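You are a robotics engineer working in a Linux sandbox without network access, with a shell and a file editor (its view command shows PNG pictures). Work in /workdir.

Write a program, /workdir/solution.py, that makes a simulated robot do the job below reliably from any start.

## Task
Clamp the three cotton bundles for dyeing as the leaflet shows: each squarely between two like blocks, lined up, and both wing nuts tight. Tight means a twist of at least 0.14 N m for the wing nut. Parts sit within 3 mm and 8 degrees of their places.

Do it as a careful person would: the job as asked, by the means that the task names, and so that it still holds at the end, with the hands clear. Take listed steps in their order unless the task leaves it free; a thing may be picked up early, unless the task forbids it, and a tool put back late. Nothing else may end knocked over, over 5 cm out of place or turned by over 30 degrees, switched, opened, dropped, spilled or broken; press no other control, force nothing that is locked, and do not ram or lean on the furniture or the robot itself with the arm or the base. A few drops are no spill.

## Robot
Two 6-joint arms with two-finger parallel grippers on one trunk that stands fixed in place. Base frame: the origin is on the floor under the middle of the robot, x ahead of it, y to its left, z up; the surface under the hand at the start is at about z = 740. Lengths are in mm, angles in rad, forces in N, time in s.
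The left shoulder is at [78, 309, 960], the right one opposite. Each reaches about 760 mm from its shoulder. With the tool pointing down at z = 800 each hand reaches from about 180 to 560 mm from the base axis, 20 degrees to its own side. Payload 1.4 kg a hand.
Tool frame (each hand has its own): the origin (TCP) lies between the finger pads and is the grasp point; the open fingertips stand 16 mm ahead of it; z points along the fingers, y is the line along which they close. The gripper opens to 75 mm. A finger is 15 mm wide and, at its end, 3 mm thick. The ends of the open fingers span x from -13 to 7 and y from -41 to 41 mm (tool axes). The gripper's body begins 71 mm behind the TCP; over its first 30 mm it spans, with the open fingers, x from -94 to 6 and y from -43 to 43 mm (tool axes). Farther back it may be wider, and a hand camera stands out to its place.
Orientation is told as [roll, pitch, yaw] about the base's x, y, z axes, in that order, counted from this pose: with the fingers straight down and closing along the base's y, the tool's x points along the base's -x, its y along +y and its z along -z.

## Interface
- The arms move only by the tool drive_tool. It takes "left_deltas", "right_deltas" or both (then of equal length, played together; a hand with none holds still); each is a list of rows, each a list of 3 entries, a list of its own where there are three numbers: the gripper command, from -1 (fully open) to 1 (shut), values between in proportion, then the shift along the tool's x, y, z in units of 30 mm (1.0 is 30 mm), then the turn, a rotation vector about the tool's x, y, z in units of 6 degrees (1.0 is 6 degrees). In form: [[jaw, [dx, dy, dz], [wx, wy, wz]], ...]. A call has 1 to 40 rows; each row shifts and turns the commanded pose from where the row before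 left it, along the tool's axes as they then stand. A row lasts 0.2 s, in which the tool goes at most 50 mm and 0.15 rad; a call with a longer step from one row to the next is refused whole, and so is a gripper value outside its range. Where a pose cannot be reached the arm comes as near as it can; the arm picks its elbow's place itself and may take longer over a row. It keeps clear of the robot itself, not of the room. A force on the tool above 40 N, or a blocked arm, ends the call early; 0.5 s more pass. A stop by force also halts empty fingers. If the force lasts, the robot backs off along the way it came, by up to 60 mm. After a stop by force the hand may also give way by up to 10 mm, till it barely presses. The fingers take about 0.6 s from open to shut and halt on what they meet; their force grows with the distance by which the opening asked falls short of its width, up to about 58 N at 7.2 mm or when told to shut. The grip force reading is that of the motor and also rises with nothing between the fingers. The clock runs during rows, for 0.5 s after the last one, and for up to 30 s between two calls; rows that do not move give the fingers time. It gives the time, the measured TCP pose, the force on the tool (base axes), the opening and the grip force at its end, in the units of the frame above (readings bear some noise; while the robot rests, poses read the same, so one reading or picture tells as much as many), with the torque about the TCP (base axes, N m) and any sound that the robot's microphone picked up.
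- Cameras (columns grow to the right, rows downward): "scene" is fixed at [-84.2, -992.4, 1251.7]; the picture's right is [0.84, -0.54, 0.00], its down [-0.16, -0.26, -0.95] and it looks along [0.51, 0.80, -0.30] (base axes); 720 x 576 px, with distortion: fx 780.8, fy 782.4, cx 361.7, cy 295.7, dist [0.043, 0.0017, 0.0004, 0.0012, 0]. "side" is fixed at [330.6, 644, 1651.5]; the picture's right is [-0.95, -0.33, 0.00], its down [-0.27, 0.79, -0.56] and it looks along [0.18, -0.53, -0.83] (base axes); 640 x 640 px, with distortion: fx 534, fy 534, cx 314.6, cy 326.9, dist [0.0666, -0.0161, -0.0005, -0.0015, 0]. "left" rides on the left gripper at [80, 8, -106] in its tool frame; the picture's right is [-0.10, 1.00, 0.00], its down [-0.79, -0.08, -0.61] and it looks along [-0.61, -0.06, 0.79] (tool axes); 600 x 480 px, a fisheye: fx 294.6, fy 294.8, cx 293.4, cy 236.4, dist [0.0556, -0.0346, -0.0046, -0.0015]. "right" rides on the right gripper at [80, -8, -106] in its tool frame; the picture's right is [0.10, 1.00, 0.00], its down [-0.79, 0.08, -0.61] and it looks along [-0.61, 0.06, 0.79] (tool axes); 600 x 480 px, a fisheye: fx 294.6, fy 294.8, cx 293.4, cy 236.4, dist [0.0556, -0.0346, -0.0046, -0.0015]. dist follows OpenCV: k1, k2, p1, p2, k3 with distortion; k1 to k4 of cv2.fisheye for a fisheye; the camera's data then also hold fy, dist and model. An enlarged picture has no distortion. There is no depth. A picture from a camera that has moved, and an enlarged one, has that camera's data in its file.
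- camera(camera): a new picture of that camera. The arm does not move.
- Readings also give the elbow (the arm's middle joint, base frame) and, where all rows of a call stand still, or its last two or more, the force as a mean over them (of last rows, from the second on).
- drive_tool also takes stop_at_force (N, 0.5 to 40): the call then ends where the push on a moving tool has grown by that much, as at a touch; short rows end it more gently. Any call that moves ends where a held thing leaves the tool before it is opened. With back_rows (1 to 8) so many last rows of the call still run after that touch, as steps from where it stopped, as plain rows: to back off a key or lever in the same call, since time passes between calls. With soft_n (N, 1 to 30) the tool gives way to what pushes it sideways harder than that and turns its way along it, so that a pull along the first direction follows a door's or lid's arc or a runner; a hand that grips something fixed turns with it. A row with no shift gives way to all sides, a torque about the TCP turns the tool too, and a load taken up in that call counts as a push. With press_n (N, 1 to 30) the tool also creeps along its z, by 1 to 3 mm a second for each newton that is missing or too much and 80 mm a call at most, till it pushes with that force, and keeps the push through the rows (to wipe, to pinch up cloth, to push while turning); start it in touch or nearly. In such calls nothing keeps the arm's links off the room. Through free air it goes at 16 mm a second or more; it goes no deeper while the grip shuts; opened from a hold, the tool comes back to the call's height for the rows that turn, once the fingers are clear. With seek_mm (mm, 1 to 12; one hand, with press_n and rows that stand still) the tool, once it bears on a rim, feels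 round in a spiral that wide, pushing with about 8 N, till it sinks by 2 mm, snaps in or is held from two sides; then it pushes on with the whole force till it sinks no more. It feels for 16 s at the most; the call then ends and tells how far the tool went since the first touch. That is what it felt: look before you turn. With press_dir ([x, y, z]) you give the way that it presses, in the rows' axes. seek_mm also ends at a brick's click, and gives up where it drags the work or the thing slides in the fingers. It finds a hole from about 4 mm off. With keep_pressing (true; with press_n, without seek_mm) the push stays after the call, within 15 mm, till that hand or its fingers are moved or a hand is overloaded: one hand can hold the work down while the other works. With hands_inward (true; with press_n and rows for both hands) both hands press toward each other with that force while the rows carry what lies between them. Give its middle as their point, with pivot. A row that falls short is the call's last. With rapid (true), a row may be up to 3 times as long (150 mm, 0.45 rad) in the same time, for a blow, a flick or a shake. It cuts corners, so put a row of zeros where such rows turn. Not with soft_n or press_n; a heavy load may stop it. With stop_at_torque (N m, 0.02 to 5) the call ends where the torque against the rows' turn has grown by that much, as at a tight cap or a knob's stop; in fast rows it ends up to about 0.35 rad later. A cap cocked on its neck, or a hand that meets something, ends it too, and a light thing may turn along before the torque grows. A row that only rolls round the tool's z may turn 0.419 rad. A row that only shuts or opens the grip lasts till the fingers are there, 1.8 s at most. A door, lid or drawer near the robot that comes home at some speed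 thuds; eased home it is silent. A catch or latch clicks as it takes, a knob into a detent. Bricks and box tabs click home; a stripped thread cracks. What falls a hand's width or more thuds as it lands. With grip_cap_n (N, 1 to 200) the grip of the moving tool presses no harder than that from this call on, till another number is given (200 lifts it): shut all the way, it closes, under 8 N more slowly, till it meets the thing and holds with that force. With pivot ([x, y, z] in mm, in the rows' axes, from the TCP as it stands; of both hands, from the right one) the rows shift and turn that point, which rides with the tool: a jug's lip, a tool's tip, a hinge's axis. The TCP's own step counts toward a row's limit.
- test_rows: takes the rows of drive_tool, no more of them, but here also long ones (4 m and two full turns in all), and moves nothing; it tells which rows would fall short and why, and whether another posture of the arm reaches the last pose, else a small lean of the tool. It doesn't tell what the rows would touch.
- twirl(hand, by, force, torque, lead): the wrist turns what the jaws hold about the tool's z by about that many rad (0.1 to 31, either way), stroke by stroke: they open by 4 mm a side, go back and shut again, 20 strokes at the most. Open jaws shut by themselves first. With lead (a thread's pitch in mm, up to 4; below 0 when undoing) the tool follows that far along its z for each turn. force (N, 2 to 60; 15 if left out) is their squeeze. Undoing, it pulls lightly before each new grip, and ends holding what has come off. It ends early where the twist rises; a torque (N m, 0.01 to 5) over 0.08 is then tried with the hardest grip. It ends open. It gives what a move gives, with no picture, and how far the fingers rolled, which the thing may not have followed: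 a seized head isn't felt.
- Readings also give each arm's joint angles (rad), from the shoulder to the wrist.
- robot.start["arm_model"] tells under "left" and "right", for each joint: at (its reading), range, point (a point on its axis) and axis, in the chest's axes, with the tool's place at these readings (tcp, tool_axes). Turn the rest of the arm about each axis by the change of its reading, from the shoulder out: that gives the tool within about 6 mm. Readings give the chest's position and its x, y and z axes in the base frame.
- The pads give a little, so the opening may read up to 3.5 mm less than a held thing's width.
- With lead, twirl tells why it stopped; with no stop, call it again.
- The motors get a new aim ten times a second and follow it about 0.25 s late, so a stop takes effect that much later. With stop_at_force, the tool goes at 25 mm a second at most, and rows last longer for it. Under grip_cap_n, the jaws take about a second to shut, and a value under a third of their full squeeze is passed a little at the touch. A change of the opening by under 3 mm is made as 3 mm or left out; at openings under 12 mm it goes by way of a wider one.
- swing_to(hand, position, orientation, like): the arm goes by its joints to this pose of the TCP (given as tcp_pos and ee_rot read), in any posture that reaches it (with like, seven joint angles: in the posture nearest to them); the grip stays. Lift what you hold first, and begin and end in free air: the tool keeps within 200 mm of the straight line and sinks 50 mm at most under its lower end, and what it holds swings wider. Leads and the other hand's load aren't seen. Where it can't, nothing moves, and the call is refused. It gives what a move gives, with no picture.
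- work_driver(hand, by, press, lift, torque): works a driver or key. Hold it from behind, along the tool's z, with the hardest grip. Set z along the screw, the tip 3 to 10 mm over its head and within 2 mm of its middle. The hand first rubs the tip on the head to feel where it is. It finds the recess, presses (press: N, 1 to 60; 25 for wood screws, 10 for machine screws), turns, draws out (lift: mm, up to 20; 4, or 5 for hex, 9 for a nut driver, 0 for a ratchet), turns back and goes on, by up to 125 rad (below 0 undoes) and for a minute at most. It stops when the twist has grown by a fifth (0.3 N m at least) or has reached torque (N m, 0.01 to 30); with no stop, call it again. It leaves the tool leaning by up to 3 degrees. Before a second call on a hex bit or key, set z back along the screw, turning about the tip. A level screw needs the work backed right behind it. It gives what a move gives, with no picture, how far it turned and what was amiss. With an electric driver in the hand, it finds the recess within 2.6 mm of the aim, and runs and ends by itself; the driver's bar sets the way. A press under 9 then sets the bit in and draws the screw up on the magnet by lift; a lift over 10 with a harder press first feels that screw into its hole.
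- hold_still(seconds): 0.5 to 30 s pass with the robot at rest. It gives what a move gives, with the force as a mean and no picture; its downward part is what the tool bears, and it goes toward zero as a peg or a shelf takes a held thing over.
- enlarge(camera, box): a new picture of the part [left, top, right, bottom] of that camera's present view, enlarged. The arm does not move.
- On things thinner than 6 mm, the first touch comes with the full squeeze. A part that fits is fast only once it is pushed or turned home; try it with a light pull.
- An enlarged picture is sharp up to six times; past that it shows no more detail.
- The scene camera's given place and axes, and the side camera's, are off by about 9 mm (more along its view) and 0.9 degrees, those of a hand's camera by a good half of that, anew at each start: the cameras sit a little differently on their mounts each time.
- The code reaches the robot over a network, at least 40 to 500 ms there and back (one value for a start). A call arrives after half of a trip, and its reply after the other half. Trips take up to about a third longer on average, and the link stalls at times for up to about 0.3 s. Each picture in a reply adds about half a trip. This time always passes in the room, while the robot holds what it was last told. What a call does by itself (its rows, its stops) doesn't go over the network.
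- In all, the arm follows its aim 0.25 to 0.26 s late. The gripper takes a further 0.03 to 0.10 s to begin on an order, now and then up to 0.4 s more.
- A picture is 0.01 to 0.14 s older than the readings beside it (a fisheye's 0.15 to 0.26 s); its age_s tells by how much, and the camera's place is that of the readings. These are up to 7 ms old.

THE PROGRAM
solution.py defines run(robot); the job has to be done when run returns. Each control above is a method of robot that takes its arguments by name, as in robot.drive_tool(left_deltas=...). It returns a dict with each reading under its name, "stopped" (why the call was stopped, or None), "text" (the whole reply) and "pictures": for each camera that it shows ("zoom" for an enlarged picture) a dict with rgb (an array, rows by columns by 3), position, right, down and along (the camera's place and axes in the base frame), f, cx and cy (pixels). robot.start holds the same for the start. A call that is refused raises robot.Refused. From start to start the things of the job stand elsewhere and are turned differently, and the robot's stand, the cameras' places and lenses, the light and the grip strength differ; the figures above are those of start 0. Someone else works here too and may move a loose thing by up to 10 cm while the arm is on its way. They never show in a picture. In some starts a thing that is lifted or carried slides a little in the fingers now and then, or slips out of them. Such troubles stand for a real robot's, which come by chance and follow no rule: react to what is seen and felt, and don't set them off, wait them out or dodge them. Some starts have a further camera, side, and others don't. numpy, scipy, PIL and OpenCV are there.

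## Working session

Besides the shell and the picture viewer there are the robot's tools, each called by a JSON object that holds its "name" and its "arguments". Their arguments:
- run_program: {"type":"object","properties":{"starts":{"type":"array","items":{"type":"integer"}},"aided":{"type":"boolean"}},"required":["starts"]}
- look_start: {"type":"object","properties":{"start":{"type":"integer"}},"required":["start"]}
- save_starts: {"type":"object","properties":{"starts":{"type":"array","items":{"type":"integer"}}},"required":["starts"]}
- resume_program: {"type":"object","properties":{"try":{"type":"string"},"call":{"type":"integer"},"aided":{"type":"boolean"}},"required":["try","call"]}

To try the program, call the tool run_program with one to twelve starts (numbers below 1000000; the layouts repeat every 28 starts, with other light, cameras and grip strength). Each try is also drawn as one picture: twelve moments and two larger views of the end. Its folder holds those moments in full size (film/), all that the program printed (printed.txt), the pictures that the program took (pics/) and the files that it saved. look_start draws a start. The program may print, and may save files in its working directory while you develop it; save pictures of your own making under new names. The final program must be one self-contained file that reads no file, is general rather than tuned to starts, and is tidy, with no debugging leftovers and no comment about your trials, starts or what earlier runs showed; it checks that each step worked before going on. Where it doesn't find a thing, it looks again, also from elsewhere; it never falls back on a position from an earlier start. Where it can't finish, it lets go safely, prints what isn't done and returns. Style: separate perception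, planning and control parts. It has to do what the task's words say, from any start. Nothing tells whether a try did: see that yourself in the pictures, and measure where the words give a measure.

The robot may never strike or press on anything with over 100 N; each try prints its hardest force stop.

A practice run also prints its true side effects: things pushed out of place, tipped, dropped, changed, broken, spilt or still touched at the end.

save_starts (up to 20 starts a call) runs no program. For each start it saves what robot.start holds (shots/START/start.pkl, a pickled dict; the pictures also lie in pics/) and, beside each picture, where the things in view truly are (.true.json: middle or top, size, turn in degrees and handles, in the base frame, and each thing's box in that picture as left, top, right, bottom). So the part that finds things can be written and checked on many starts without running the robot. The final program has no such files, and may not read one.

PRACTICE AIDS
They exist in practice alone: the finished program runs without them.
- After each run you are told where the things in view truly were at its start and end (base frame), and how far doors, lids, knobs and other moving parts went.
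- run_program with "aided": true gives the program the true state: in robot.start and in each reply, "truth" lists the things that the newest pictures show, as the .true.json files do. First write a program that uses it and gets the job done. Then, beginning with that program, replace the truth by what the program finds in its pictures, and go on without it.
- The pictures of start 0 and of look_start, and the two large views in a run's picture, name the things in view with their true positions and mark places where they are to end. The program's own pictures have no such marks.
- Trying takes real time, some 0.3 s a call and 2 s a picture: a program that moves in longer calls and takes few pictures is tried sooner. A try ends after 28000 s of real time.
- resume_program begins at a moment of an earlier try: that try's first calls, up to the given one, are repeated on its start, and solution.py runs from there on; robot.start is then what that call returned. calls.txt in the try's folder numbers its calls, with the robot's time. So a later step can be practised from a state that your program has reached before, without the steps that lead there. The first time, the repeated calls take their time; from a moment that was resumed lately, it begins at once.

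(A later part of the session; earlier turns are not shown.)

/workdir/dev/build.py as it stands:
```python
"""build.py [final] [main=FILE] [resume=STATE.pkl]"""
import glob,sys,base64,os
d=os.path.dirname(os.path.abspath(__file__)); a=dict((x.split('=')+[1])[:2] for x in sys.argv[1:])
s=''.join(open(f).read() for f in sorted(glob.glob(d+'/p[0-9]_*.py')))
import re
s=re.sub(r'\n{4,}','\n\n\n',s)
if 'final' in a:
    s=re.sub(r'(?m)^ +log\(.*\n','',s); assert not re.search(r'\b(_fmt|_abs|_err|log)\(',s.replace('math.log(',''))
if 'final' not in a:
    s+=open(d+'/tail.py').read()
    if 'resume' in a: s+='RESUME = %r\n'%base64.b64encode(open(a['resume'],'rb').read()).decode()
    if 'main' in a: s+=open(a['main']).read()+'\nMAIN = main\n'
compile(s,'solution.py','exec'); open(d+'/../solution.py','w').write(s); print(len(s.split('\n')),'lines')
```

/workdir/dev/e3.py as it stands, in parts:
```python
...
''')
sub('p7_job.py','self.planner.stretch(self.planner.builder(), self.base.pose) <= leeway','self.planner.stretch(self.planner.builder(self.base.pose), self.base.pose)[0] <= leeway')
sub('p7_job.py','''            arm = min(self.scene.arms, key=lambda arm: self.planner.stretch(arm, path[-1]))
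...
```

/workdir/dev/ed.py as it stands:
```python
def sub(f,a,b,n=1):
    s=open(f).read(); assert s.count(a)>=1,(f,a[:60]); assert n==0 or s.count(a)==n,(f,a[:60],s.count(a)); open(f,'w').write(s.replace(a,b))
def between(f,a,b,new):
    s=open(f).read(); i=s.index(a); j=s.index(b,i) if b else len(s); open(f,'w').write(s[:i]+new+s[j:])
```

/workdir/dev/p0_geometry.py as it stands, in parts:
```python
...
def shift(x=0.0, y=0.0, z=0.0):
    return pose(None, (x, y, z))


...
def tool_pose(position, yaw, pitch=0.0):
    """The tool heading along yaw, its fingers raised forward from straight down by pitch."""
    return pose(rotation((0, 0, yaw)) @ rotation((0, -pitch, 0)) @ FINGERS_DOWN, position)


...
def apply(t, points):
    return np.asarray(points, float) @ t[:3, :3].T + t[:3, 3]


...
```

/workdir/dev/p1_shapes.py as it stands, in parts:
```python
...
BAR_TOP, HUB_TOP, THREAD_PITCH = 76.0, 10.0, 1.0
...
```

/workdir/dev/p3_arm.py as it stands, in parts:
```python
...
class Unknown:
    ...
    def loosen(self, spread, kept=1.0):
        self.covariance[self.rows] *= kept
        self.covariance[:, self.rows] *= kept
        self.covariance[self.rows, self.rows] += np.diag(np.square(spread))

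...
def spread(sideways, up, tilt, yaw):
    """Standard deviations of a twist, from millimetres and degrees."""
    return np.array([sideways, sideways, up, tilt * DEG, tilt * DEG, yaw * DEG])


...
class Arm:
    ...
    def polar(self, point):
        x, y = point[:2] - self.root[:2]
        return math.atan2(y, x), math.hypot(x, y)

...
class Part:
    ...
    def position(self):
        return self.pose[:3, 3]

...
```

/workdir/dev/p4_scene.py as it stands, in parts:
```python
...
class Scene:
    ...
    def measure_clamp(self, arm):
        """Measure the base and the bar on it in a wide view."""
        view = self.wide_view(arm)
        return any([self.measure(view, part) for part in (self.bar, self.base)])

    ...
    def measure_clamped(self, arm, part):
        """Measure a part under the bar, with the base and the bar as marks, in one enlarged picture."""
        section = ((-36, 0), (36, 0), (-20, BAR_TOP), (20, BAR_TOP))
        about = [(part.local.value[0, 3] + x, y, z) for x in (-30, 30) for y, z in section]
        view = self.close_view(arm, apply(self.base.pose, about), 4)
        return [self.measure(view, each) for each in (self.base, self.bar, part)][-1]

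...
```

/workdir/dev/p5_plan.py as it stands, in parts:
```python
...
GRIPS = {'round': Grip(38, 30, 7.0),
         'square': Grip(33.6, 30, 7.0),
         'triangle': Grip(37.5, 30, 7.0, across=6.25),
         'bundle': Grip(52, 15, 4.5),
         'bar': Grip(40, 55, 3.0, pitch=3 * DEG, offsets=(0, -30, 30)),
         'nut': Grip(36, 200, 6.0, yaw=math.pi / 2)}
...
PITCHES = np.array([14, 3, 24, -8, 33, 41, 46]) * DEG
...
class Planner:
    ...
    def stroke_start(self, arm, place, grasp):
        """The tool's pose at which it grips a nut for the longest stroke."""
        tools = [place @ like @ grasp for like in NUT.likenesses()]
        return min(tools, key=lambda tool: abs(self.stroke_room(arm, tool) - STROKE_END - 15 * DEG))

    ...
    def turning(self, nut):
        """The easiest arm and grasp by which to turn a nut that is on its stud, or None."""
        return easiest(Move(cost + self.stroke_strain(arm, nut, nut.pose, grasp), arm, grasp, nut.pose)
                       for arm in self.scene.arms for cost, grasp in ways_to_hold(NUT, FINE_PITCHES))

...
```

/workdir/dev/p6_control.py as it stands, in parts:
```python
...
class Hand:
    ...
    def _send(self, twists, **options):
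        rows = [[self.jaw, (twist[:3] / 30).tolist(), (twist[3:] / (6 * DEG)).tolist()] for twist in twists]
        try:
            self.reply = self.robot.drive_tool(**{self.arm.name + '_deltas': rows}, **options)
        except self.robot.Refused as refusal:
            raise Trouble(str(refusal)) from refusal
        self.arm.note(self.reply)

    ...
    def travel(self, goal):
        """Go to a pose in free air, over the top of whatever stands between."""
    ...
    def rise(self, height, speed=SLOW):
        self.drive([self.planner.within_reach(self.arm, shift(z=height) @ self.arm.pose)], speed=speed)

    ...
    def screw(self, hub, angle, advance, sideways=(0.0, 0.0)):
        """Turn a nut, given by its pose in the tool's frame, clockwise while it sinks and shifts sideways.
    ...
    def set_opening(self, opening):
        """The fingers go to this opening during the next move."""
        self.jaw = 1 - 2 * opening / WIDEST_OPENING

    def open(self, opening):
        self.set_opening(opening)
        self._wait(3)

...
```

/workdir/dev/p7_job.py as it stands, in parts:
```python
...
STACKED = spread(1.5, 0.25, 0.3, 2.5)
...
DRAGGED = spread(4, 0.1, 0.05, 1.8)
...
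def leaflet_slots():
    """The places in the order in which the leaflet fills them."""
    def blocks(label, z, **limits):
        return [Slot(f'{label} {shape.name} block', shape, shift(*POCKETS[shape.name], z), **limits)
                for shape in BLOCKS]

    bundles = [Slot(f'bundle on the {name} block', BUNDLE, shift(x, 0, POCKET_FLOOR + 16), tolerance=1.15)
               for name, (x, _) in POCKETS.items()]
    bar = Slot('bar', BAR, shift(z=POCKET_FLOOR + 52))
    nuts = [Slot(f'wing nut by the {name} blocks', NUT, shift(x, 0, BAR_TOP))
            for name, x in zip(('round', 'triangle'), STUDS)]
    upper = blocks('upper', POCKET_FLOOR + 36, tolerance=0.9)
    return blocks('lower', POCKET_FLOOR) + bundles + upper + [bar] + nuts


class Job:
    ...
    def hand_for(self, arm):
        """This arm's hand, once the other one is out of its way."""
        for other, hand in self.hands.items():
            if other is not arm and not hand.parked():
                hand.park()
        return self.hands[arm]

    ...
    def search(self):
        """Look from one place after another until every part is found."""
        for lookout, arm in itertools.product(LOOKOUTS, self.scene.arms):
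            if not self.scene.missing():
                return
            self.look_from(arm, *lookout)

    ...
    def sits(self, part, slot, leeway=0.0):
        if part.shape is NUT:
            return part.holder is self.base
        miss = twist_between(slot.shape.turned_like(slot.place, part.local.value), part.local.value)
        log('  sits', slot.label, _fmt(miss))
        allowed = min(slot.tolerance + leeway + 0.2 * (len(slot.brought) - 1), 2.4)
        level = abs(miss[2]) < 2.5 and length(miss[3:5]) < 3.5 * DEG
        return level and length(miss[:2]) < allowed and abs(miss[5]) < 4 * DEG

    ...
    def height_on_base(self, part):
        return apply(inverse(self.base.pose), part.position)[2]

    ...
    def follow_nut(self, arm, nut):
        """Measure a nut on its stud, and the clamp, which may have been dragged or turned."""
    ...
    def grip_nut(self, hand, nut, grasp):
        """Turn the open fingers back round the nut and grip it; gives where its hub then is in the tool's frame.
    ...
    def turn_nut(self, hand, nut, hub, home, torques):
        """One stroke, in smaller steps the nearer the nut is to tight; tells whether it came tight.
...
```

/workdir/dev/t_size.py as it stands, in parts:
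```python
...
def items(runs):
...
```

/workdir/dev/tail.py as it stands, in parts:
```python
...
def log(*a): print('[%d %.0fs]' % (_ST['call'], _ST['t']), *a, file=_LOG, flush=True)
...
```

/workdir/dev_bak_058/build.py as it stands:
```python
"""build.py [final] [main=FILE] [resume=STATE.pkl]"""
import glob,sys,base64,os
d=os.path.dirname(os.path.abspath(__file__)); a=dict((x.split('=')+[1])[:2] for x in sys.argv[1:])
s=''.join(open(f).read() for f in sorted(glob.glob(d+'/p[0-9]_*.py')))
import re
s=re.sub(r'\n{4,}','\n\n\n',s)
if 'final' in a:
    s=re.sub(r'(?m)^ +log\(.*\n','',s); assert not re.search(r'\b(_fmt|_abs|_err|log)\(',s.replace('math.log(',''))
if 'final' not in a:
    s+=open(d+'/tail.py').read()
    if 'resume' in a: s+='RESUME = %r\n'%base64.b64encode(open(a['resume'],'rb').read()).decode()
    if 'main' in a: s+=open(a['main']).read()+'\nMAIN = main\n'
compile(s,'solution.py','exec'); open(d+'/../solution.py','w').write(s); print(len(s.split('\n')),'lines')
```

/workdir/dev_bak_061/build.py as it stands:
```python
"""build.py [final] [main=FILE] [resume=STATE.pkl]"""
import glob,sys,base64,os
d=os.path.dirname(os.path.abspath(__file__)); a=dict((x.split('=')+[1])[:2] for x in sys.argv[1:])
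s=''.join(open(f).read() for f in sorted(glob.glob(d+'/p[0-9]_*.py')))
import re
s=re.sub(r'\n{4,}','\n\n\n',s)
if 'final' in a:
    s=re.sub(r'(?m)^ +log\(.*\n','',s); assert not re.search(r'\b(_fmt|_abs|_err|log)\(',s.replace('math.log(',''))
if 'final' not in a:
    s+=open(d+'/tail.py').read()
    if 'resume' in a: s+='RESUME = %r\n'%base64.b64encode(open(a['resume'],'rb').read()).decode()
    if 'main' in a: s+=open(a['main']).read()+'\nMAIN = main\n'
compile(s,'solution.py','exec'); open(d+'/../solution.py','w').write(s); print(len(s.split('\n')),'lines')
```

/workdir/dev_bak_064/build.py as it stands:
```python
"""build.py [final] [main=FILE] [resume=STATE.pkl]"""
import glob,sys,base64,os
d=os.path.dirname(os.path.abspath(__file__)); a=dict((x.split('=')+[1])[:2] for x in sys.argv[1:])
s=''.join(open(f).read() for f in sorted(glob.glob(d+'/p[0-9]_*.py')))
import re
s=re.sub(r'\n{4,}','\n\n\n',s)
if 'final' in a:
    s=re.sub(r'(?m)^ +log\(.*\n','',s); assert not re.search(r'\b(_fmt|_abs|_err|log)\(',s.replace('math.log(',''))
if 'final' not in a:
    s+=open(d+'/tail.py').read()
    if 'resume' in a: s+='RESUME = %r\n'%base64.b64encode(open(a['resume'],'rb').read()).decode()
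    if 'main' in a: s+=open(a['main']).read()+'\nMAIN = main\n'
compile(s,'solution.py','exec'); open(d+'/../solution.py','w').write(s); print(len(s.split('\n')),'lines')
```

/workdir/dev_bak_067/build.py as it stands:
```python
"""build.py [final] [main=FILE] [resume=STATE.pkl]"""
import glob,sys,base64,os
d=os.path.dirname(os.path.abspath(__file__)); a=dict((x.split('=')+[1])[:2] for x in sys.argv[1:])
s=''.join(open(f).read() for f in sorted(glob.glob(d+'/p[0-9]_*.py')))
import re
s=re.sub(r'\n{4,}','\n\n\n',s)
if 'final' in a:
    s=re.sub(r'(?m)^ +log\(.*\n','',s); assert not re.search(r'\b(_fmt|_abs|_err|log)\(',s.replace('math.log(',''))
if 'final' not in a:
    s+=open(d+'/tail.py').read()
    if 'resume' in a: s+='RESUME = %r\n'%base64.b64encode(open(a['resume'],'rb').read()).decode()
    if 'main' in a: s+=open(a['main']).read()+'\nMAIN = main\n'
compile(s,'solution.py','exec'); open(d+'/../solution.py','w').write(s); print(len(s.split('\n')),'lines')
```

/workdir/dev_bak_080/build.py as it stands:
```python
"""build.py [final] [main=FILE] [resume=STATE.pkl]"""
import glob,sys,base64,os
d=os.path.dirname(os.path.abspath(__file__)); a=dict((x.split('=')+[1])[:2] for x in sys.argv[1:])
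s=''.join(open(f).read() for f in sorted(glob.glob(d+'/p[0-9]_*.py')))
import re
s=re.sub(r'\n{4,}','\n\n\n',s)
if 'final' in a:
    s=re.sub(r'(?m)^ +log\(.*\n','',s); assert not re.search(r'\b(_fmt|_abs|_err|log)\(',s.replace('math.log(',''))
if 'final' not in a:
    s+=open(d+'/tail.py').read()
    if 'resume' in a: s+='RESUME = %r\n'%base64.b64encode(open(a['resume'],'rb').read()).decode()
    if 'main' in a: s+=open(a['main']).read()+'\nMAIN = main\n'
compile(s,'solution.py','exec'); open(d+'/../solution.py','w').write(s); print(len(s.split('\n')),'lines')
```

```bash
cd /workdir/dev; for s in 304 309 310 311; do echo $s; grep -E "VERDICT|sits (bundle|upper)" ../runs/082_start$s/log.txt | sed -E 's/VERDICT (\S+ \S+ ){3}//; s/\|[^)]*\)/)/g' | cut -c1-120 | uniq | awk '/sits/ {printf "%s ", $0; next} {print}' | sed -E 's/\[[0-9]+ [0-9]+s\]   sits //g' | cut -c1-330; done; grep -h "TROUBLE" ../runs/082_start30[3479]/log.txt ../runs/082_start310/log.txt | cut -c1-100
```

```text
304
bundle on the round block (0.4 -0.2 0.0) bundle on the square block (0.1 -0.1 0.1) bundle on the triangle block (0.7 0.4 0.0) upper round block (-1.2 1.0 -0.0) upper round block (-0.1 0.6 -0.0) upper square block (-0.9 0.2 -0.0) upper triangle block (-0.4 -0.7 0.0) [360 648s] bu(-1 1) bu(1 -0) bu(1 -1) ro(-0 -0) sq(1 -0) tr(1 -1
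[420 745s] bu(-1 1) bu(1 -0) bu(1 -1) ro(-0 -0) sq(1 -0) tr(1 -1) ba(-0 0)
[470 834s] bu(-2 1) bu(-1 -1) bu(-2 -1) ro(-1 -1) sq(-0 -1) tr(-1 -1) ba(-1 -1) nu(-0 -0)
[485 859s] bu(-2 0) bu(0 0) bu(-0 1) ro(-1 -1) sq(1 -0) tr(-0 0) ba(-1 0) nu(0 -0) nu(-0 1)
[648 1201s] bu(-1 1) bu(-0 0) bu(-0 0) ro(-1 0) sq(1 1) tr(0 -0) ba(-1 0) nu(0 0) nu(1 -1)
[814 1548s] bu(-2 0) bu(-1 1) bu(-1 2) ro(-1 -0) sq(0 1) tr(-0 2) ba(-1 0) nu(-1 -1) nu(-0 1)
309
bundle on the round block (-0.5 1.1 0.1) bundle on the round block (-1.2 0.3 -0.0) bundle on the square block (0.6 0.1 -0.0) bundle on the triangle block (2.0 0.3 -0.1) bundle on the triangle block (0.9 -0.8 -0.1) upper round block (-0.3 0.8 -0.0) upper square block (-0.8 -0.6 0.0) upper square block (-0.1 0.3 -0.0) upper triang
[536 987s] bu(1 -1) bu(-0 -1) bu(-1 1) ro(0 -1) sq(1 -0) tr(-1 0) ba(-0 -1)
[570 1036s] bu(1 -1) bu(1 -1) bu(-0 1) ro(1 -2) sq(1 -0) tr(0 0) ba(1 -0) nu(0 -0)
[597 1076s] bu(1 -1) bu(-0 -1) bu(-0 0) ro(0 -1) sq(1 -0) tr(0 0) ba(-0 -1) nu(0 -0) nu(1 0)
[747 1409s] bu(1 0) bu(-0 -1) bu(-0 1) ro(0 -1) sq(1 -0) tr(-0 -1) ba(0 0) nu(-0 1) nu(0 -1)
[908 1758s] bu(1 1) bu(0 0) bu(-1 2) ro(-0 0) sq(1 -0) tr(-0 2) ba(0 1) nu(0 2) nu(-0 -1)
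310
bundle on the round block (-0.5 0.6 -0.0) bundle on the square block (0.4 -0.1 -0.0) bundle on the triangle block (0.6 0.3 0.0) upper round block (0.9 0.7 -0.0) upper round block (-0.4 0.1 -0.0) upper square block (-0.4 -0.4 -0.0) upper triangle block (-0.8 0.0 -0.0) [318 532s] bu(-1 -0) bu(0 0) bu(1 0) ro(-1 1) sq(-1 1) tr(0 0)
[372 611s] bu(-1 -0) bu(0 0) bu(1 0) ro(-1 1) sq(-1 1) tr(0 0) ba(-1 0)
[414 683s] bu(-0 -0) bu(0 1) bu(2 1) ro(-0 1) sq(-1 1) tr(1 1) ba(0 0) nu(1 1)
[429 709s] bu(-1 -1) bu(1 -0) bu(1 0) ro(-0 -0) sq(0 0) tr(0 0) ba(-0 -1) nu(1 -0) nu(0 -1)
[573 1031s] bu(-1 1) bu(0 1) bu(1 0) ro(-1 2) sq(-1 1) tr(1 1) ba(-1 0) nu(-0 1) nu(-1 0)
[751 1395s] bu(-1 0) bu(0 0) bu(1 2) ro(-1 1) sq(-1 1) tr(0 2) ba(-1 0) nu(0 -1) nu(-0 -0)
311
bundle on the round block (0.1 -0.0 0.1) bundle on the square block (-0.8 -0.4 0.0) bundle on the triangle block (0.8 0.1 0.0) upper round block (-0.4 -0.5 -0.0) upper square block (-0.3 -0.8 -0.0) upper triangle block (-0.2 -0.5 0.0) [327 566s] bu(1 0) bu(-1 -0) bu(1 -1) ro(0 1) sq(-1 1) tr(-0 0)
[387 668s] bu(1 0) bu(-1 -0) bu(1 -1) ro(0 1) sq(-1 1) tr(-0 0) ba(-1 -1)
[412 712s] bu(0 1) bu(-1 1) bu(0 0) ro(-1 1) sq(-2 1) tr(-0 0) ba(0 0) nu(-1 1)
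[431 745s] bu(0 1) bu(-1 -0) bu(0 0) ro(-1 1) sq(-2 1) tr(-0 0) ba(-1 -1) nu(-1 1) nu(-0 -0)
[582 1076s] bu(-0 -0) bu(-1 -0) bu(1 1) ro(-0 -0) sq(-1 1) tr(-1 2) ba(-1 -1) nu(0 -1) nu(-1 1)
[747 1426s] bu(1 0) bu(-1 -1) bu(1 -1) ro(1 0) sq(-1 -1) tr(-1 -1) ba(-1 -1) nu(-0 1) nu(0 -1)
[96 198s] TROUBLE in take the square is not where it was
[96 198s] TROUBLE in supply the square is not where it was
[96 198s] TROUBLE in fill the square is not where it was
[54 130s] TROUBLE in take the round has moved
[54 130s] TROUBLE in supply the round has moved
[54 130s] TROUBLE in fill the round has moved
[181 417s] TROUBLE in set_down stopped in row 5 (left hand): the held thing left the tool; the comma
[181 417s] TROUBLE in bring stopped in row 5 (left hand): the held thing left the tool; the commande
[181 417s] TROUBLE in supply stopped in row 5 (left hand): the held thing left the tool; the command
[181 417s] TROUBLE in fill stopped in row 5 (left hand): the held thing left the tool; the commanded
[145 312s] TROUBLE in set_down stopped in row 7 (left hand): the held thing left the tool; the comma
[145 312s] TROUBLE in bring stopped in row 7 (left hand): the held thing left the tool; the commande
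[145 312s] TROUBLE in supply stopped in row 7 (left hand): the held thing left the tool; the command
[145 312s] TROUBLE in fill stopped in row 7 (left hand): the held thing left the tool; the commanded
[361 596s] TROUBLE in take the nut is not where it was
[361 596s] TROUBLE in supply the nut is not where it was
[361 596s] TROUBLE in fill the nut is not where it was
```

```bash
cd /workdir/dev; for d in ../runs/082_*; do echo "$(basename $d | cut -c10-) $(grep -E "twist|CHECKPOINT tighten" $d/log.txt | sed -E 's/.*CHECKPOINT.*/||/; s/.*twist //; s/ along /@/' | uniq | tr '\n' ' ') $(grep clamped $d/log.txt | sed -E 's/.*block //' | tr '\n' ' ')" | cut -c1-330; done
```

```text
293 || 0.12@-0.5 0.16@-0.4 0.19@-0.4 0.18@-0.4 0.19@-0.4 0.39@1.5 || 0.13@0.4 0.15@0.4 0.17@0.4 0.18@0.5 0.14@0.4 0.21@0.7 0.13@2.3 0.24@5.1  [0.6 1.2] [0.3 0.6] [-1.4  1.3] 
302  
303 || 0.13@0.1 0.09@0.1 0.17@0.4 0.18@0.2 0.20@0.2 0.21@0.4 0.22@0.4 0.33@0.6 || 0.09@0.3 0.16@0.3 0.17@0.1 0.20@0.2 0.21@0.1 0.21@0.2 0.45@0.3  [ 0.3 -0.1] [-0.4 -0.8] [-1.   0.3] 
304 || 0.09@0.2 0.10@0.2 0.14@0.6 0.14@0.5 0.21@0.5 0.21@0.7 0.32@3.1 || 0.11@0.3 0.14@0.4 0.15@0.5 0.17@0.4 0.17@0.3 0.22@0.4 0.31@0.5  [-1.6  0.6] [-1.2  1. ] [-1.1  1.8] 
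305 || 0.12@1.5 0.15@1.7 0.20@1.8 0.25@3.6 ||  
306 || 0.19@1.1 0.19@-0.0 0.16@0.2 0.21@0.5 0.38@0.7 || 0.17@0.1 0.16@0.2 0.26@0.2 0.21@0.0 0.28@0.1  [ 1.  -0.7] [1.1 0.4] [1.  0.5] 
307 || 0.11@0.0 0.17@0.1 0.14@0.3 0.20@0.4 0.23@0.3 0.18@0.1 0.20@0.5 0.13@3.2 || 0.11@-0.0 0.13@0.2 0.14@0.3 0.18@0.4 -0.28@-0.4 0.28@2.0  [ 0.8 -0.2] [0.5 0.5] [ 0.3 -0.6] 
308 || 0.10@0.7 0.13@0.8 0.14@0.8 0.16@1.0 0.23@1.3 0.19@1.9 0.20@0.1 0.19@0.4 0.24@2.9 || 0.13@0.2 0.15@0.1 0.16@0.0 0.21@0.1 0.22@0.2 0.20@1.2 0.25@3.6  [-1.   0.3] [ 1.2 -1.4] [-0.1  0.2] 
309 || 0.16@-0.2 0.18@-0.1 0.23@-0.2 0.21@-0.1 0.21@-0.2 0.25@1.6 0.38@3.9 || 0.17@1.0 0.18@0.2 0.20@0.3 0.25@0.3 0.29@0.4  [ 0.4 -0. ] [ 0.1 -1.2] [-0.5  2.6] 
310 || 0.11@0.9 0.11@0.3 0.19@0.8 0.26@1.0 0.21@0.4 0.35@0.8 || 0.09@0.1 0.09@0.3 0.10@0.5 0.11@0.4 0.16@0.5 0.15@0.3 0.18@0.5 0.21@0.6 0.24@0.3 0.28@2.3  [-0.5 -0.4] [1.3 0.3] [1.9 0.8] 
311 || 0.12@0.5 0.20@0.1 0.21@0.2 0.23@0.3 0.30@0.7 || 0.11@0.1 0.13@-0.1 0.13@0.3 0.19@0.5 0.23@0.4 0.18@0.4 0.38@0.5  [ 0.8 -1. ] [ 0.2 -0.9] [ 1.4 -1.4] 
312 || 0.12@0.2 0.19@0.8 0.14@1.1 0.23@1.8 0.24@3.7 || 0.11@0.0 0.15@0.1 0.15@-0.1 0.19@0.1 0.21@0.1 0.24@0.2 0.21@0.2 0.32@0.1  [-0.5  0.9] [ 0.1 -0.5] [0.1 0.9] 
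```

```bash
cd /workdir/dev; n=$(grep -n "clamped" ../runs/082_start309/log.txt | head -1 | cut -d: -f1); sed -n "$((n-130)),$((n-8))p" ../runs/082_start309/log.txt | grep -E "drive_tool|twist| nut \(" | sed -E 's/ J .*//; s/drive_tool //' | cut -c1-150 | tail -42
```

```text
[859 1676s] right 29  [494.4, -324.1, 839.7] F [-1.16, 0.37, 0.03] T [-0.03, -0.02, -0.01] w 48.6 0.0
[860 1676s]   nut (130.1 -0.4 76.7 yaw 75.9 tilt 0.4) base (460.9 -201.5 739.3 yaw -79.2 tilt 0.8)
[861 1679s] right 4  [491.0, -327.5, 836.9] F [0.94, 0.16, -0.3] T [-0.02, 0.03, 0.02] w 48.6 0.2
[862 1681s] right 6 {'grip_cap_n': 200} [491.8, -327.6, 837.9] F [-0.77, 0.3, 0.03] T [0.02, -0.04, 0.0] w 34.6 53.7
[863 1683s] right 5  [490.8, -328.5, 837.6] F [1.91, 0.09, 0.27] T [-0.02, -0.02, 0.04] w 34.6 53.0
[864 1684s] right 5  [489.5, -328.9, 837.5] F [2.4, -0.12, 0.3] T [-0.06, -0.16, 0.04] w 34.6 53.1
[865 1686s] right 5  [489.4, -327.4, 837.5] F [-0.63, 0.23, -0.31] T [-0.08, -0.12, 0.07] w 34.6 53.1
[866 1688s] right 5  [487.1, -328.6, 836.7] F [0.33, 0.1, 0.57] T [-0.13, -0.17, 0.03] w 34.6 52.9
[867 1689s] right 5  [486.2, -327.8, 836.8] F [0.19, 0.77, 0.36] T [-0.19, -0.14, 0.02] w 34.6 53.3
[868 1691s] right 5  [484.9, -327.3, 836.9] F [-0.45, 0.31, 0.65] T [-0.2, -0.08, 0.06] w 34.6 53.3
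[869 1693s] right 5  [484.2, -325.6, 836.7] F [-1.38, -0.18, 0.18] T [-0.18, -0.07, 0.02] w 34.6 52.9
[870 1694s] right 5  [483.4, -326.0, 836.7] F [-0.09, 0.24, 0.29] T [-0.3, 0.01, 0.03] w 34.6 52.6
[871 1696s] right 5  [482.9, -323.2, 836.9] F [0.86, 0.02, 1.04] T [-0.26, 0.04, 0.06] w 34.6 53.0
[872 1698s] right 5  [482.4, -322.1, 837.2] F [-1.08, -0.25, -0.22] T [-0.13, 0.08, 0.03] w 34.6 53.3
[873 1700s] right 5  [482.5, -320.4, 837.3] F [-0.73, -0.18, 0.05] T [-0.14, 0.09, -0.01] w 34.6 52.6
[874 1701s] right 5  [481.5, -319.1, 837.7] F [1.52, -0.57, 1.02] T [-0.03, 0.04, 0.03] w 34.6 53.1
[875 1703s] right 5  [482.7, -317.6, 837.9] F [-1.61, -1.04, -0.04] T [0.04, -0.12, 0.02] w 34.6 53.0
[876 1705s] right 5  [482.8, -317.2, 838.1] F [-2.59, -0.53, 0.0] T [0.01, -0.12, 0.07] w 34.6 52.6
[877 1706s] right 5  [482.8, -316.6, 838.6] F [-3.71, -1.06, 0.0] T [-0.02, -0.14, 0.21] w 34.6 53.1
[878 1706s]   nut (130.1 -0.4 76.2 yaw -99.5 tilt 0.4) base (460.7 -199.1 739.4 yaw -80.1 tilt 0.8)
[878 1706s]   twist 0.17 along 1.0
[879 1709s] right 4  [482.6, -316.3, 838.4] F [0.61, -0.72, 2.4] T [0.01, -0.17, 0.18] w 34.6 53.0
[880 1710s] right 3  [483.6, -315.6, 836.8] F [0.48, -0.07, 0.0] T [-0.03, -0.02, 0.04] w 48.6 0.1
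[881 1710s]   nut (130.1 -0.4 76.2 yaw -100.9 tilt 0.4) base (459.9 -198.6 739.4 yaw -80.1 tilt 0.8)
[882 1718s] right 29  [490.9, -323.1, 838.8] F [-2.44, 0.31, 0.11] T [-0.02, 0.0, -0.02] w 48.6 0.0
[883 1718s]   nut (130.1 -0.4 76.1 yaw -101.8 tilt 0.5) base (459.3 -201.2 739.4 yaw -79.9 tilt 0.8)
[884 1720s] right 4  [487.6, -328.0, 837.8] F [0.71, 0.31, -0.12] T [0.02, -0.01, -0.01] w 48.6 0.1
[885 1723s] right 6 {'grip_cap_n': 200} [488.0, -327.3, 838.1] F [0.72, -0.02, 0.26] T [0.04, 0.08, -0.03] w 34.6 52.6
[886 1724s] right 4  [487.9, -327.3, 838.2] F [3.65, -0.67, 2.02] T [0.01, 0.18, 0.22] w 34.6 52.6
[887 1724s]   nut (130.1 -0.4 76.1 yaw -102.8 tilt 0.5) base (458.9 -200.7 739.4 yaw -80.1 tilt 0.8)
[887 1724s]   twist 0.18 along 0.2
[888 1727s] right 4  [487.5, -328.3, 837.7] F [1.13, -0.51, 2.05] T [0.05, 0.06, 0.24] w 34.6 53.2
[889 1727s]   nut (130.1 -0.4 76.1 yaw -104.7 tilt 0.5) base (458.9 -201.8 739.4 yaw -80.2 tilt 0.8)
[889 1727s]   twist 0.20 along 0.3
[890 1729s] right 4  [487.4, -327.9, 837.7] F [0.46, -0.55, 2.07] T [0.02, -0.19, 0.29] w 34.6 52.8
[891 1729s]   nut (130.1 -0.4 76.2 yaw -109.2 tilt 0.5) base (459.2 -200.6 739.4 yaw -80.2 tilt 0.8)
[891 1729s]   twist 0.25 along 0.3
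[892 1732s] right 4  [486.7, -328.1, 837.5] F [2.75, -0.78, 4.34] T [0.12, 0.33, 0.33] w 34.6 53.2
[893 1732s]   nut (130.0 -0.5 76.3 yaw -110.9 tilt 0.5) base (459.2 -200.4 739.2 yaw -80.2 tilt 0.8)
[893 1732s]   twist 0.29 along 0.4
[894 1734s] right 4  [486.7, -328.1, 837.4] F [-1.38, -0.2, 3.21] T [0.1, 0.22, 0.32] w 34.6 52.8
[895 1736s] right 3  [487.9, -329.0, 835.8] F [-0.87, 0.28, 0.4] T [0.02, 0.06, 0.03] w 48.6 0.0
```

```bash
cd /workdir/dev; export OMP_NUM_THREADS=1 OPENBLAS_NUM_THREADS=1; ls ../runs/082_start309/state_0[5-9]*; cat > m_gauge.py <<'E'
def gauge(job, hand, tag, ks=(0, 1, 2)):
    out = []
    for k in ks:
        slot = job.slots[3 + k]; above = slot.part.position + (0, 0, 105)
        hand.set_opening(75)
        hand.travel(tool_pose(above, hand.arm.polar(above)[0], PITCHES[1]))
        job.base.local.loosen(DRAGGED); slot.part.local.loosen(STACKED); job.scene.bar.local.loosen(spread(0.6, 0.1, 0.05, 0.2))
        job.scene.measure_clamp(hand.arm)
        ok = job.scene.measure_clamped(hand.arm, slot.part)
        out += ['%s%s' % ((slot.part.local.value - slot.place)[:2, 3], '' if ok else '?')]
    log('GAUGE', tag, *out, 'bar ends', apply(job.scene.bar.local.value, [(-130, 0, 0), (130, 0, 0)])[:, :2].ravel())
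def main(job):
    slot = job.slots[-1]; job.slots[-2].tight = True
    nut, move = slot.part, job.planner.turning(slot.part)
    hand, torques = job.hand_for(move.arm), [0.03]
    gauge(job, hand, 'first')
    home = None
    for k in range(20):
        hand.set_opening(GRIPS['nut'].release)
        if k % 3 == 0 or job.height_on_base(nut) < BAR_TOP + 1.2:
            if k: hand.rise(45); gauge(job, hand, 'stroke %d h %.1f' % (k, job.height_on_base(nut) - BAR_TOP), (2,)); hand.set_opening(48)
            hand.travel(shift(z=30) @ job.planner.stroke_start(hand.arm, nut.pose, move.grasp))
            job.follow_nut(hand.arm, nut)
        if home is None: home = nut.position[:2]
        hub = job.grip_nut(hand, nut, move.grasp)
        slot.tight = job.turn_nut(hand, nut, hub, home, torques)
        hand.screw(hub, 0, 1.0); hand.open(48)
        if slot.tight: break
    hand.rise(45); gauge(job, hand, 'end')
E
python build.py main=m_gauge.py resume=../runs/082_start309/state_0747.pkl
```

```text
../runs/082_start309/state_0527.pkl
../runs/082_start309/state_0562.pkl
../runs/082_start309/state_0597.pkl
../runs/082_start309/state_0747.pkl
../runs/082_start309/state_0907.pkl
2602 lines
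```

{"name": "resume_program", "arguments": {"try": "082_start309", "call": 747, "aided": true}}

```text
start 309: the program ran to its end; ended at 1866 s after 216 calls; force stops 0; side effects: none; picture: runs/085_start309/film.png
truly, at the start (base frame, mm): dye clamp base middle [596.0, -214.0, 784.0], turned -74.0 degrees; round resist block middle [405.0, 373.0, 748.0], turned -85.0 degrees; round resist block middle [464.0, 436.0, 748.0], turned -112.0 degrees; folded cotton bundle middle [456.0, -95.0, 750.0], turned -14.0 degrees; square resist block middle [317.0, 445.0, 748.0], turned -75.0 degrees; square resist block middle [479.0, 568.0, 748.0], turned 135.0 degrees; folded cotton bundle middle [441.0, -198.0, 750.0], turned -99.0 degrees; triangle resist block middle [329.0, 545.0, 748.0], turned -87.0 degrees; triangle resist block middle [352.0, 297.0, 748.0], turned -97.0 degrees; folded cotton bundle middle [402.0, -313.0, 750.0], turned -114.0 degrees; clamp bar middle [585.0, 261.0, 746.0], turned 90.0 degrees; wing nut middle [297.0, -98.0, 750.0], turned -144.0 degrees; wing nut middle [358.0, -92.0, 750.0], turned -89.0 degrees
truly, at the end (base frame, mm): dye clamp base middle [475.0, -197.0, 784.0], turned -85.0 degrees; round resist block middle [468.0, -121.0, 760.0], turned 59.0 degrees; round resist block middle [468.0, -121.0, 796.0], turned 163.0 degrees; folded cotton bundle middle [469.0, -122.0, 778.0], turned 5.0 degrees; square resist block middle [475.0, -197.0, 760.0], turned -175.0 degrees; square resist block middle [475.0, -197.0, 796.0], turned -85.0 degrees; folded cotton bundle middle [474.0, -197.0, 778.0], turned -85.0 degrees; triangle resist block middle [484.0, -272.0, 796.0], turned -85.0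 degrees; triangle resist block middle [474.0, -268.0, 760.0], turned 35.0 degrees; folded cotton bundle middle [483.0, -272.0, 778.0], turned -175.0 degrees; clamp bar middle [475.0, -197.0, 810.0], turned 95.0 degrees; wing nut middle [464.0, -67.0, 826.0], turned 94.0 degrees; wing nut middle [486.0, -326.0, 826.0], turned -16.0 degrees
ro(-0 -0|-0) sq(0 -0|0) tr(0 -0|0) bu(1 1|0) bu(-0 -1|0) bu(-1 1|0) ro(-0 -0|0) sq(0 -0|0) tr(-1 0|0) ba(0 -0|0) nu(-0 0|826) nu(-1 -0|826)
calls 963 sim 1863.5 cpu 71 missing []
```

```bash
cd /workdir/dev; grep -E "GAUGE|twist|TROUBLE" ../runs/085*/log.txt | cut -c1-150
```

```text
[756 1422s] GAUGE first [0.8 0.1] [-0.2 -0.9] [-0.9  1.4] bar ends [ 129.9   -0.1 -130.1    0.1]
[786 1502s] GAUGE stroke 3 h 4.2 [-0.9  1.5] bar ends [ 129.9   -0.  -130.1    0.2]
[816 1584s] GAUGE stroke 6 h 2.5 [-1.   1.9] bar ends [ 129.9    0.8 -130.1    0.4]
[874 1702s] GAUGE stroke 9 h 0.8 [-0.9  2.1] bar ends [ 130.1    0.8 -129.9    0.8]
[902 1755s] GAUGE stroke 10 h 0.1 [-0.9  2.4] bar ends [ 130.     1.2 -130.     1. ]
[925 1797s]   twist 0.18 along 0.8
[931 1809s] GAUGE stroke 11 h -0.1 [-0.6  2. ] bar ends [ 130.2    1.  -129.8    1.1]
[940 1828s]   twist 0.13 along -0.1
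[942 1831s]   twist 0.16 along -0.1
[944 1834s]   twist 0.22 along -0.0
[946 1837s]   twist 0.20 along 0.1
[948 1840s]   twist 0.25 along 2.3
[950 1844s]   twist 0.35 along 4.6
[962 1864s] GAUGE end [0.7 0.2] [ 0.1 -0.9] [-0.8  2.1] bar ends [ 130.1    1.1 -129.9    0.3]
```

```bash
cd /workdir/dev; cat > t_sits.py <<'E'
import sys,re,glob,numpy as np
np.set_printoptions(precision=2,suppress=True,linewidth=200)
R={'bundle':[], 'upper':[]}
for pat in sys.argv[1:]:
  for f in glob.glob('../runs/%s*/log.txt'%pat):
    n=0; down=None; last=None
    for l in open(f):
        if '> insert' in l: n=0
        if 'line_up' in l: n+=1
        m=re.search(r'  down \((.*?)\|',l)
        if m: down=np.array(m[1].split(),float)
        m=re.search(r'sits (bundle|upper)(.*?) \((.*?)\|',l)
        if m and down is not None:
            R[m[1]].append((*down[:3],*np.array(m[3].split(),float)[:2],n)); down=None
for k,v in R.items():
    v=np.array(v); d=np.hypot(v[:,0],v[:,1]); s=np.hypot(v[:,3],v[:,4]); c=np.hypot(v[:,3]-v[:,0],v[:,4]-v[:,1])
    q=lambda x:np.percentile(x,[25,50,75,90,100])
    print(k,len(v),'before release',q(d),'z',q(v[:,2]),'\n   after',q(s),'change',q(c),'rounds',q(v[:,5]))
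E
python t_sits.py 082
```

```text
bundle 40 before release [0.27 0.43 0.63 0.67 0.71] z [0.9  1.3  1.62 2.4  2.7 ] 
   after [0.45 0.78 0.99 1.21 2.02] change [0.36 0.61 0.71 0.91 1.7 ] rounds [ 3.   4.   5.   7.1 10. ]
upper 43 before release [0.29 0.41 0.51 0.9  1.63] z [1.1  1.6  1.85 2.18 3.6 ] 
   after [0.5  0.61 0.96 1.48 2.  ] change [0.33 0.5  0.83 1.21 1.53] rounds [ 4.  4.  8. 10. 11.]
```

```bash
cd /workdir/dev; for f in ../runs/*/log.txt; do awk -v f=$(dirname $f | cut -c9-) '/> take /{p=$5} /> (insert|set_down|start_nut|fit_bar|draw_in)/{a=$4} /> take /{a="take"; n++} /drive_tool.*left the tool/{print f, p, a, $1, "take#" n}' $f; done; echo; ls -d ../runs/*/ | wc -l; for f in ../runs/*/log.txt; do grep -c "> start_nut" $f; done | sort | uniq -c; grep -l "left the tool" ../runs/*/calls.txt ../runs/*/printed.txt 2>/dev/null | wc -l
```

```text
031_start5   [637 take#
037_start0 bar9 set_down [277 take#13
046_start54 bundle6 take [151 take#7
047_start57 square4 take [281 take#14
048_start57 bar9 take [439 take#21
048_start57 bar9 fit_bar [470 take#23
048_start66 square1 take [61 take#2
048_start66 square4 set_down [246 take#12
058_start139 triangle2 insert [339 take#14
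059_start153 bar9 take [343 take#11
059_start158 bar9 fit_bar [394 take#16
062_start221 square4 take [259 take#11
062_start221 bar9 take [356 take#16
063_start231 round3 insert [26 take#1
063_start235 bar9 fit_bar [392 take#16
063_start237 bundle6 take [181 take#7
066_start261 bar9 fit_bar [600 take#26
082_start307 bundle7 set_down [181 take#8
082_start309 triangle5 set_down [145 take#7

248
     96 0
      2 1
    110 2
      4 3
      1 4
1
```

```bash
cd /workdir/runs; for r in 037_start0 046_start54 047_start57 048_start57 048_start66 058_start139 059_start153 059_start158 062_start221 063_start231 063_start235 063_start237 066_start261; do echo "$r: $(grep -v '^$' $r/printed.txt | head -2 | cut -c1-150 | tr '\n' ' ' | cut -c1-200)"; done; cat ../dev/m_dropbar.py; grep -l "dropbar" */solution.py 2>/dev/null | head; ls 066_start261 | head -8
```

```text
037_start0: calls 679 sim 1444.1 cpu 163 missing [] 
046_start54: The three bundles are clamped and both wing nuts are tight. ro(0 1|-0) sq(0 -0|0) tr(0 2|0) bu(1 1|0) bu(-1 1|0) bu(1 1|-1) ro(1 1|-0) sq(1 1|0) tr(0 2|0) ba(-1 1|0) nu(-0 1|826) nu(0 1|826) 
047_start57: The three bundles are clamped and both wing nuts are tight. ro(152 1|-0) sq(-1 0|0) tr(-152 7|-60) bu(0 -1|0) bu(-1 -2|0) bu(-2 1|1) ro(151 -0|-0) sq(-0 -3|0) tr(-152 5|59) ba(-1 0|0) nu(0 0|826) nu(0
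048_start57: The three bundles are clamped and both wing nuts are tight. ro(-1 -1|0) sq(-0 -1|1) tr(0 1|0) bu(1 -2|1) bu(1 -0|0) bu(-1 1|1) ro(1 -2|0) sq(-0 -0|1) tr(-0 1|1) ba(-1 0|1) nu(0 -1|826) nu(-0 0|826) 
048_start66: The three bundles are clamped and both wing nuts are tight. ro(-1 -0|0) sq(0 0|0) tr(-0 -0|-0) bu(1 1|0) bu(-1 -1|0) bu(1 0|0) ro(1 -0|0) sq(-1 -0|0) tr(-1 1|-0) ba(0 0|0) nu(0 -2|826) nu(0 0|826) 
058_start139: The three bundles are clamped and both wing nuts are tight. ro(-0 1|0) sq(-0 1|-1) tr(-1 -1|-0) bu(-0 1|1) bu(1 0|0) bu(1 -1|-1) ro(-1 1|-0) sq(-0 1|-1) tr(-1 -1|-0) ba(1 0|0) nu(0 1|826) nu(-0 -1|826
059_start153: The three bundles are clamped and both wing nuts are tight. ro(-0 -0|-0) sq(1 -0|0) tr(-0 0|-0) bu(0 1|-1) bu(0 -1|0) bu(0 -1|-0) ro(1 -1|-0) sq(1 -0|0) tr(2 0|-0) ba(1 -0|0) nu(0 1|826) nu(-0 -1|826)
059_start158: Stopped: stopped in row 32 (left hand): the held thing left the tool; the commanded pose is now the measured one. Not done: the bar is not in place; the wing nut by the round blocks is not in place; t
062_start221: The three bundles are clamped and both wing nuts are tight. ro(-0 -1|-0) sq(-0 -1|-1) tr(-1 -1|0) bu(-0 -1|-1) bu(0 0|-1) bu(0 -2|-1) ro(1 -1|0) sq(0 -1|0) tr(1 -0|0) ba(-0 -1|0) nu(-0 -0|826) nu(-0 -
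063_start231: 173 DROP bundle6 row 6/17 at [440  96 855] base [-118  -27] -> (([455,  40, 758]), 19) Not done: the wing nut by the round blocks is not tight; the wing nut by the triangle blocks is not tight. 
063_start235: 262 DROP square1 row 15/20 at [416 189 829] base [-3  3] -> (([418, 187, 796]), 0) 461 DROP nut11 row 29/33 at [385 309 859] base [-127    1] -> (([399, 306, 829]), 53) 
063_start237: 91 DROP triangle5 row 12/18 at [437 242 793] base [73 -1] -> (([443, 235, 764]), 0) Not done: the wing nut by the round blocks is not tight; the wing nut by the triangle blocks is not tight. 
066_start261: 275 DROP bar9 row 22/30 at [381 201 860] base [3 2] -> (([447, 197, 784]), 15) 290 DROP bar9 row 9/16 at [380 200 860] base [2 2] -> (([443, 176, 746]), 0) 
import random as _random
DROP_P = 0.5
def main(job):
    px = job.scene.robot
    rng = _random.Random(int(px.start['left_tcp_pos'][0] * 10 + px.start['right_tcp_pos'][1] * 1000))
    tried = set(); send = Hand._send; travel = Hand.travel; flag = {}
    def trav(self, goal):
        held = [p for p in job.scene.parts if p.holder is self.arm]
        if held and held[0].shape is BAR and len(tried) < 4 and length((goal - job.base.pose)[:2, 3]) < 60:
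            tried.add(len(tried)); flag['part'] = held[0]
        try: return travel(self, goal)
        finally: flag.clear()
    def snd(self, twists, **o):
        twists = list(twists)
        if 'part' not in flag or len(twists) < 6: return send(self, twists, **o)
        part = flag.pop('part'); k = rng.randint(len(twists) // 3, len(twists) - 3)
        jaw = 1 - 2 * (GRIPS[part.shape.name].width + 4) / WIDEST_OPENING
        rows = [[self.jaw if i < k else jaw, (t[:3] / 30).tolist(), (t[3:] / (6 * DEG)).tolist()] for i, t in enumerate(twists[:k + 2])]
        self.arm.note(px.drive_tool(**{self.arm.name + '_deltas': rows}))
        self.jaw = 1.0; send(self, np.zeros((5, 6)))
        T = (px.camera(camera=self.arm.name).get('truth') or []); T = T['things'] if isinstance(T, dict) else T
        c = [t for t in T if part.shape.name in t['name'].split()]
        t = min(c, key=lambda t: length((np.array(t['centre']) - part.position)[:2])) if c else None
        msg = 'DROP %s%d row %d/%d at %s base %s -> %s' % (part.shape.name, job.scene.parts.index(part), k, len(twists), part.position.astype(int), apply(inverse(job.base.pose), part.position)[:2].astype(int), t and (np.array(t['centre']).astype(int), t['tilt']))
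        log(msg)
        verdict(job, px, False)
        if True or 3 < t['tilt'] < 177 or t['foot_top_z'][0] > 742 or part.shape is NUT and t['tilt'] > 3: print(_ST['call'], msg.replace('array', ''))
        raise Trouble('dropped')
    Hand.travel = trav; Hand._send = snd
    job.tighten = lambda slot: True; job.slots = job.slots[:-2]
    job.run()
calls.txt
film
film.png
fits.pkl
log.txt
pics
printed.txt
solution.py
```

```bash
cd /workdir/runs; for r in 048_start57 059_start158 063_start235 066_start261; do echo "== $r"; n=$(grep -n "drive_tool.*left the tool" $r/log.txt | tail -1 | cut -d: -f1); sed -n "$((n-60)),$((n))p" $r/log.txt | grep -E "drive_tool|\] >" | tail -4 | sed -E 's/ F \[.*\] w/ w/; s/ J( -?[0-9.]+){7}//' | cut -c1-200; sed -n "$((n)),$((n+200))p" $r/log.txt | grep -E "\] >|TROUBLE|askew" | head -12 | cut -c1-90 | tr '\n' ';'; echo; done
```

```text
== 048_start57
[466 874s] drive_tool right 6 {'grip_cap_n': 55} [315.6, 58.8, 766.6] w 39.2 52.5 
[467 876s] drive_tool right 6  [315.5, 57.8, 810.1] w 39.2 53.0 
[469 876s] > fit_bar bar9 bar
[470 878s] drive_tool right 20  [322.4, 51.0, 864.1] w 0.0 36.6 stopped in row 4 (right hand): the held thing left the tool; the commanded pose is now the measured one stopped in row 4 (right hand): t
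[470 878s] TROUBLE in fit_bar stopped in row 4 (right hand): the held thing left the tool;;[470 878s] TROUBLE in fill stopped in row 4 (right hand): the held thing left the tool; th;[470 878s] > recover;[476 894s] > take bar9 right;[484 912s] > fit_bar bar9 bar;[529 985s] > take nut11 right;[539 1002s] TROUBLE in take the nut has moved;[539 1002s] TROUBLE in fill the nut has moved;[539 1002s] > recover;[539 1002s] > take nut11 right;[547 1018s] > start_nut nut11 wing nut by the round blocks;[561 1046s] > bring nut12  ;
== 059_start158
[390 783s] drive_tool left 6 {'grip_cap_n': 55} [590.8, 246.0, 768.2] w 39.4 49.7 
[391 784s] drive_tool left 6  [589.7, 244.5, 809.8] w 39.4 49.9 
[393 784s] > fit_bar bar9 bar
[394 792s] drive_tool left 35  [452.6, 168.0, 882.5] w 0.0 38.5 stopped in row 32 (left hand): the held thing left the tool; the commanded pose is now the measured one stopped in row 32 (left hand): t
[394 792s] TROUBLE in fit_bar stopped in row 32 (left hand): the held thing left the tool;;[394 792s] TROUBLE in fill stopped in row 32 (left hand): the held thing left the tool; th;
== 063_start235
[388 770s] drive_tool left 6 {'grip_cap_n': 55} [565.6, 251.6, 761.3] w 39.2 57.8 
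[389 772s] drive_tool left 6  [563.4, 251.8, 802.5] w 39.2 58.4 
[391 772s] > fit_bar bar9 bar
[392 775s] drive_tool left 14  [459.4, 200.0, 857.6] w 0.0 41.1 stopped in row 7 (left hand): the held thing left the tool; the commanded pose is now the measured one stopped in row 7 (left hand): the
[392 775s] TROUBLE in fit_bar stopped in row 7 (left hand): the held thing left the tool; ;[392 775s] TROUBLE in fill stopped in row 7 (left hand): the held thing left the tool; the;[392 775s] > recover;[397 785s] > take bar9 left;[404 800s] > fit_bar bar9 bar;[449 866s] > take nut11 left;[458 886s] > start_nut nut11 wing nut by the round blocks;[461 896s] TROUBLE in start_nut dropped;[461 896s] TROUBLE in fill dropped;[461 896s] > recover;[490 978s] > take nut12 left;
== 066_start261
[596 1021s] drive_tool left 6 {'grip_cap_n': 55} [440.9, 140.7, 756.9] w 39.3 51.3 
[597 1023s] drive_tool left 6  [440.5, 141.6, 800.3] w 39.3 51.4 
[599 1023s] > fit_bar bar9 bar
[600 1025s] drive_tool left 11  [413.4, 169.1, 849.1] w 0.0 39.0 stopped in row 4 (left hand): the held thing left the tool; the commanded pose is now the measured one stopped in row 4 (left hand): th
[603 1027s] TROUBLE in fit_bar dropped;[603 1027s] TROUBLE in supply dropped;[603 1027s] TROUBLE in fill dropped;[603 1027s] > recover;[606 1030s]   askew bar 0 None (413.0 169.7 740.0 yaw 52.4 tilt 0.0) err [-33.   24.7   0.;[608 1058s] > review ;[612 1062s] > review ;[616 1067s] > review ;[620 1072s] > supply bar ;[620 1072s] > take bar9 left;[627 1087s] > fit_bar bar9 bar;[631 1092s] TROUBLE in fit_bar dropped;
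```

```bash
cd /workdir/dev; export OMP_NUM_THREADS=1 OPENBLAS_NUM_THREADS=1; python - <<'E'
from ed import *
sub('p7_job.py', 'POCKET_FLOOR + 16), tolerance=1.15)', 'POCKET_FLOOR + 16), tolerance=1.0)')
sub('p7_job.py', '0.2 * (len(slot.brought) - 1), 2.4)', '0.05 * (len(slot.brought) - 1) ** 2, 2.4)')
E
python build.py final && cp ../solution.py ../solution_086.py; python build.py
```

```text
2431 lines
2570 lines
```

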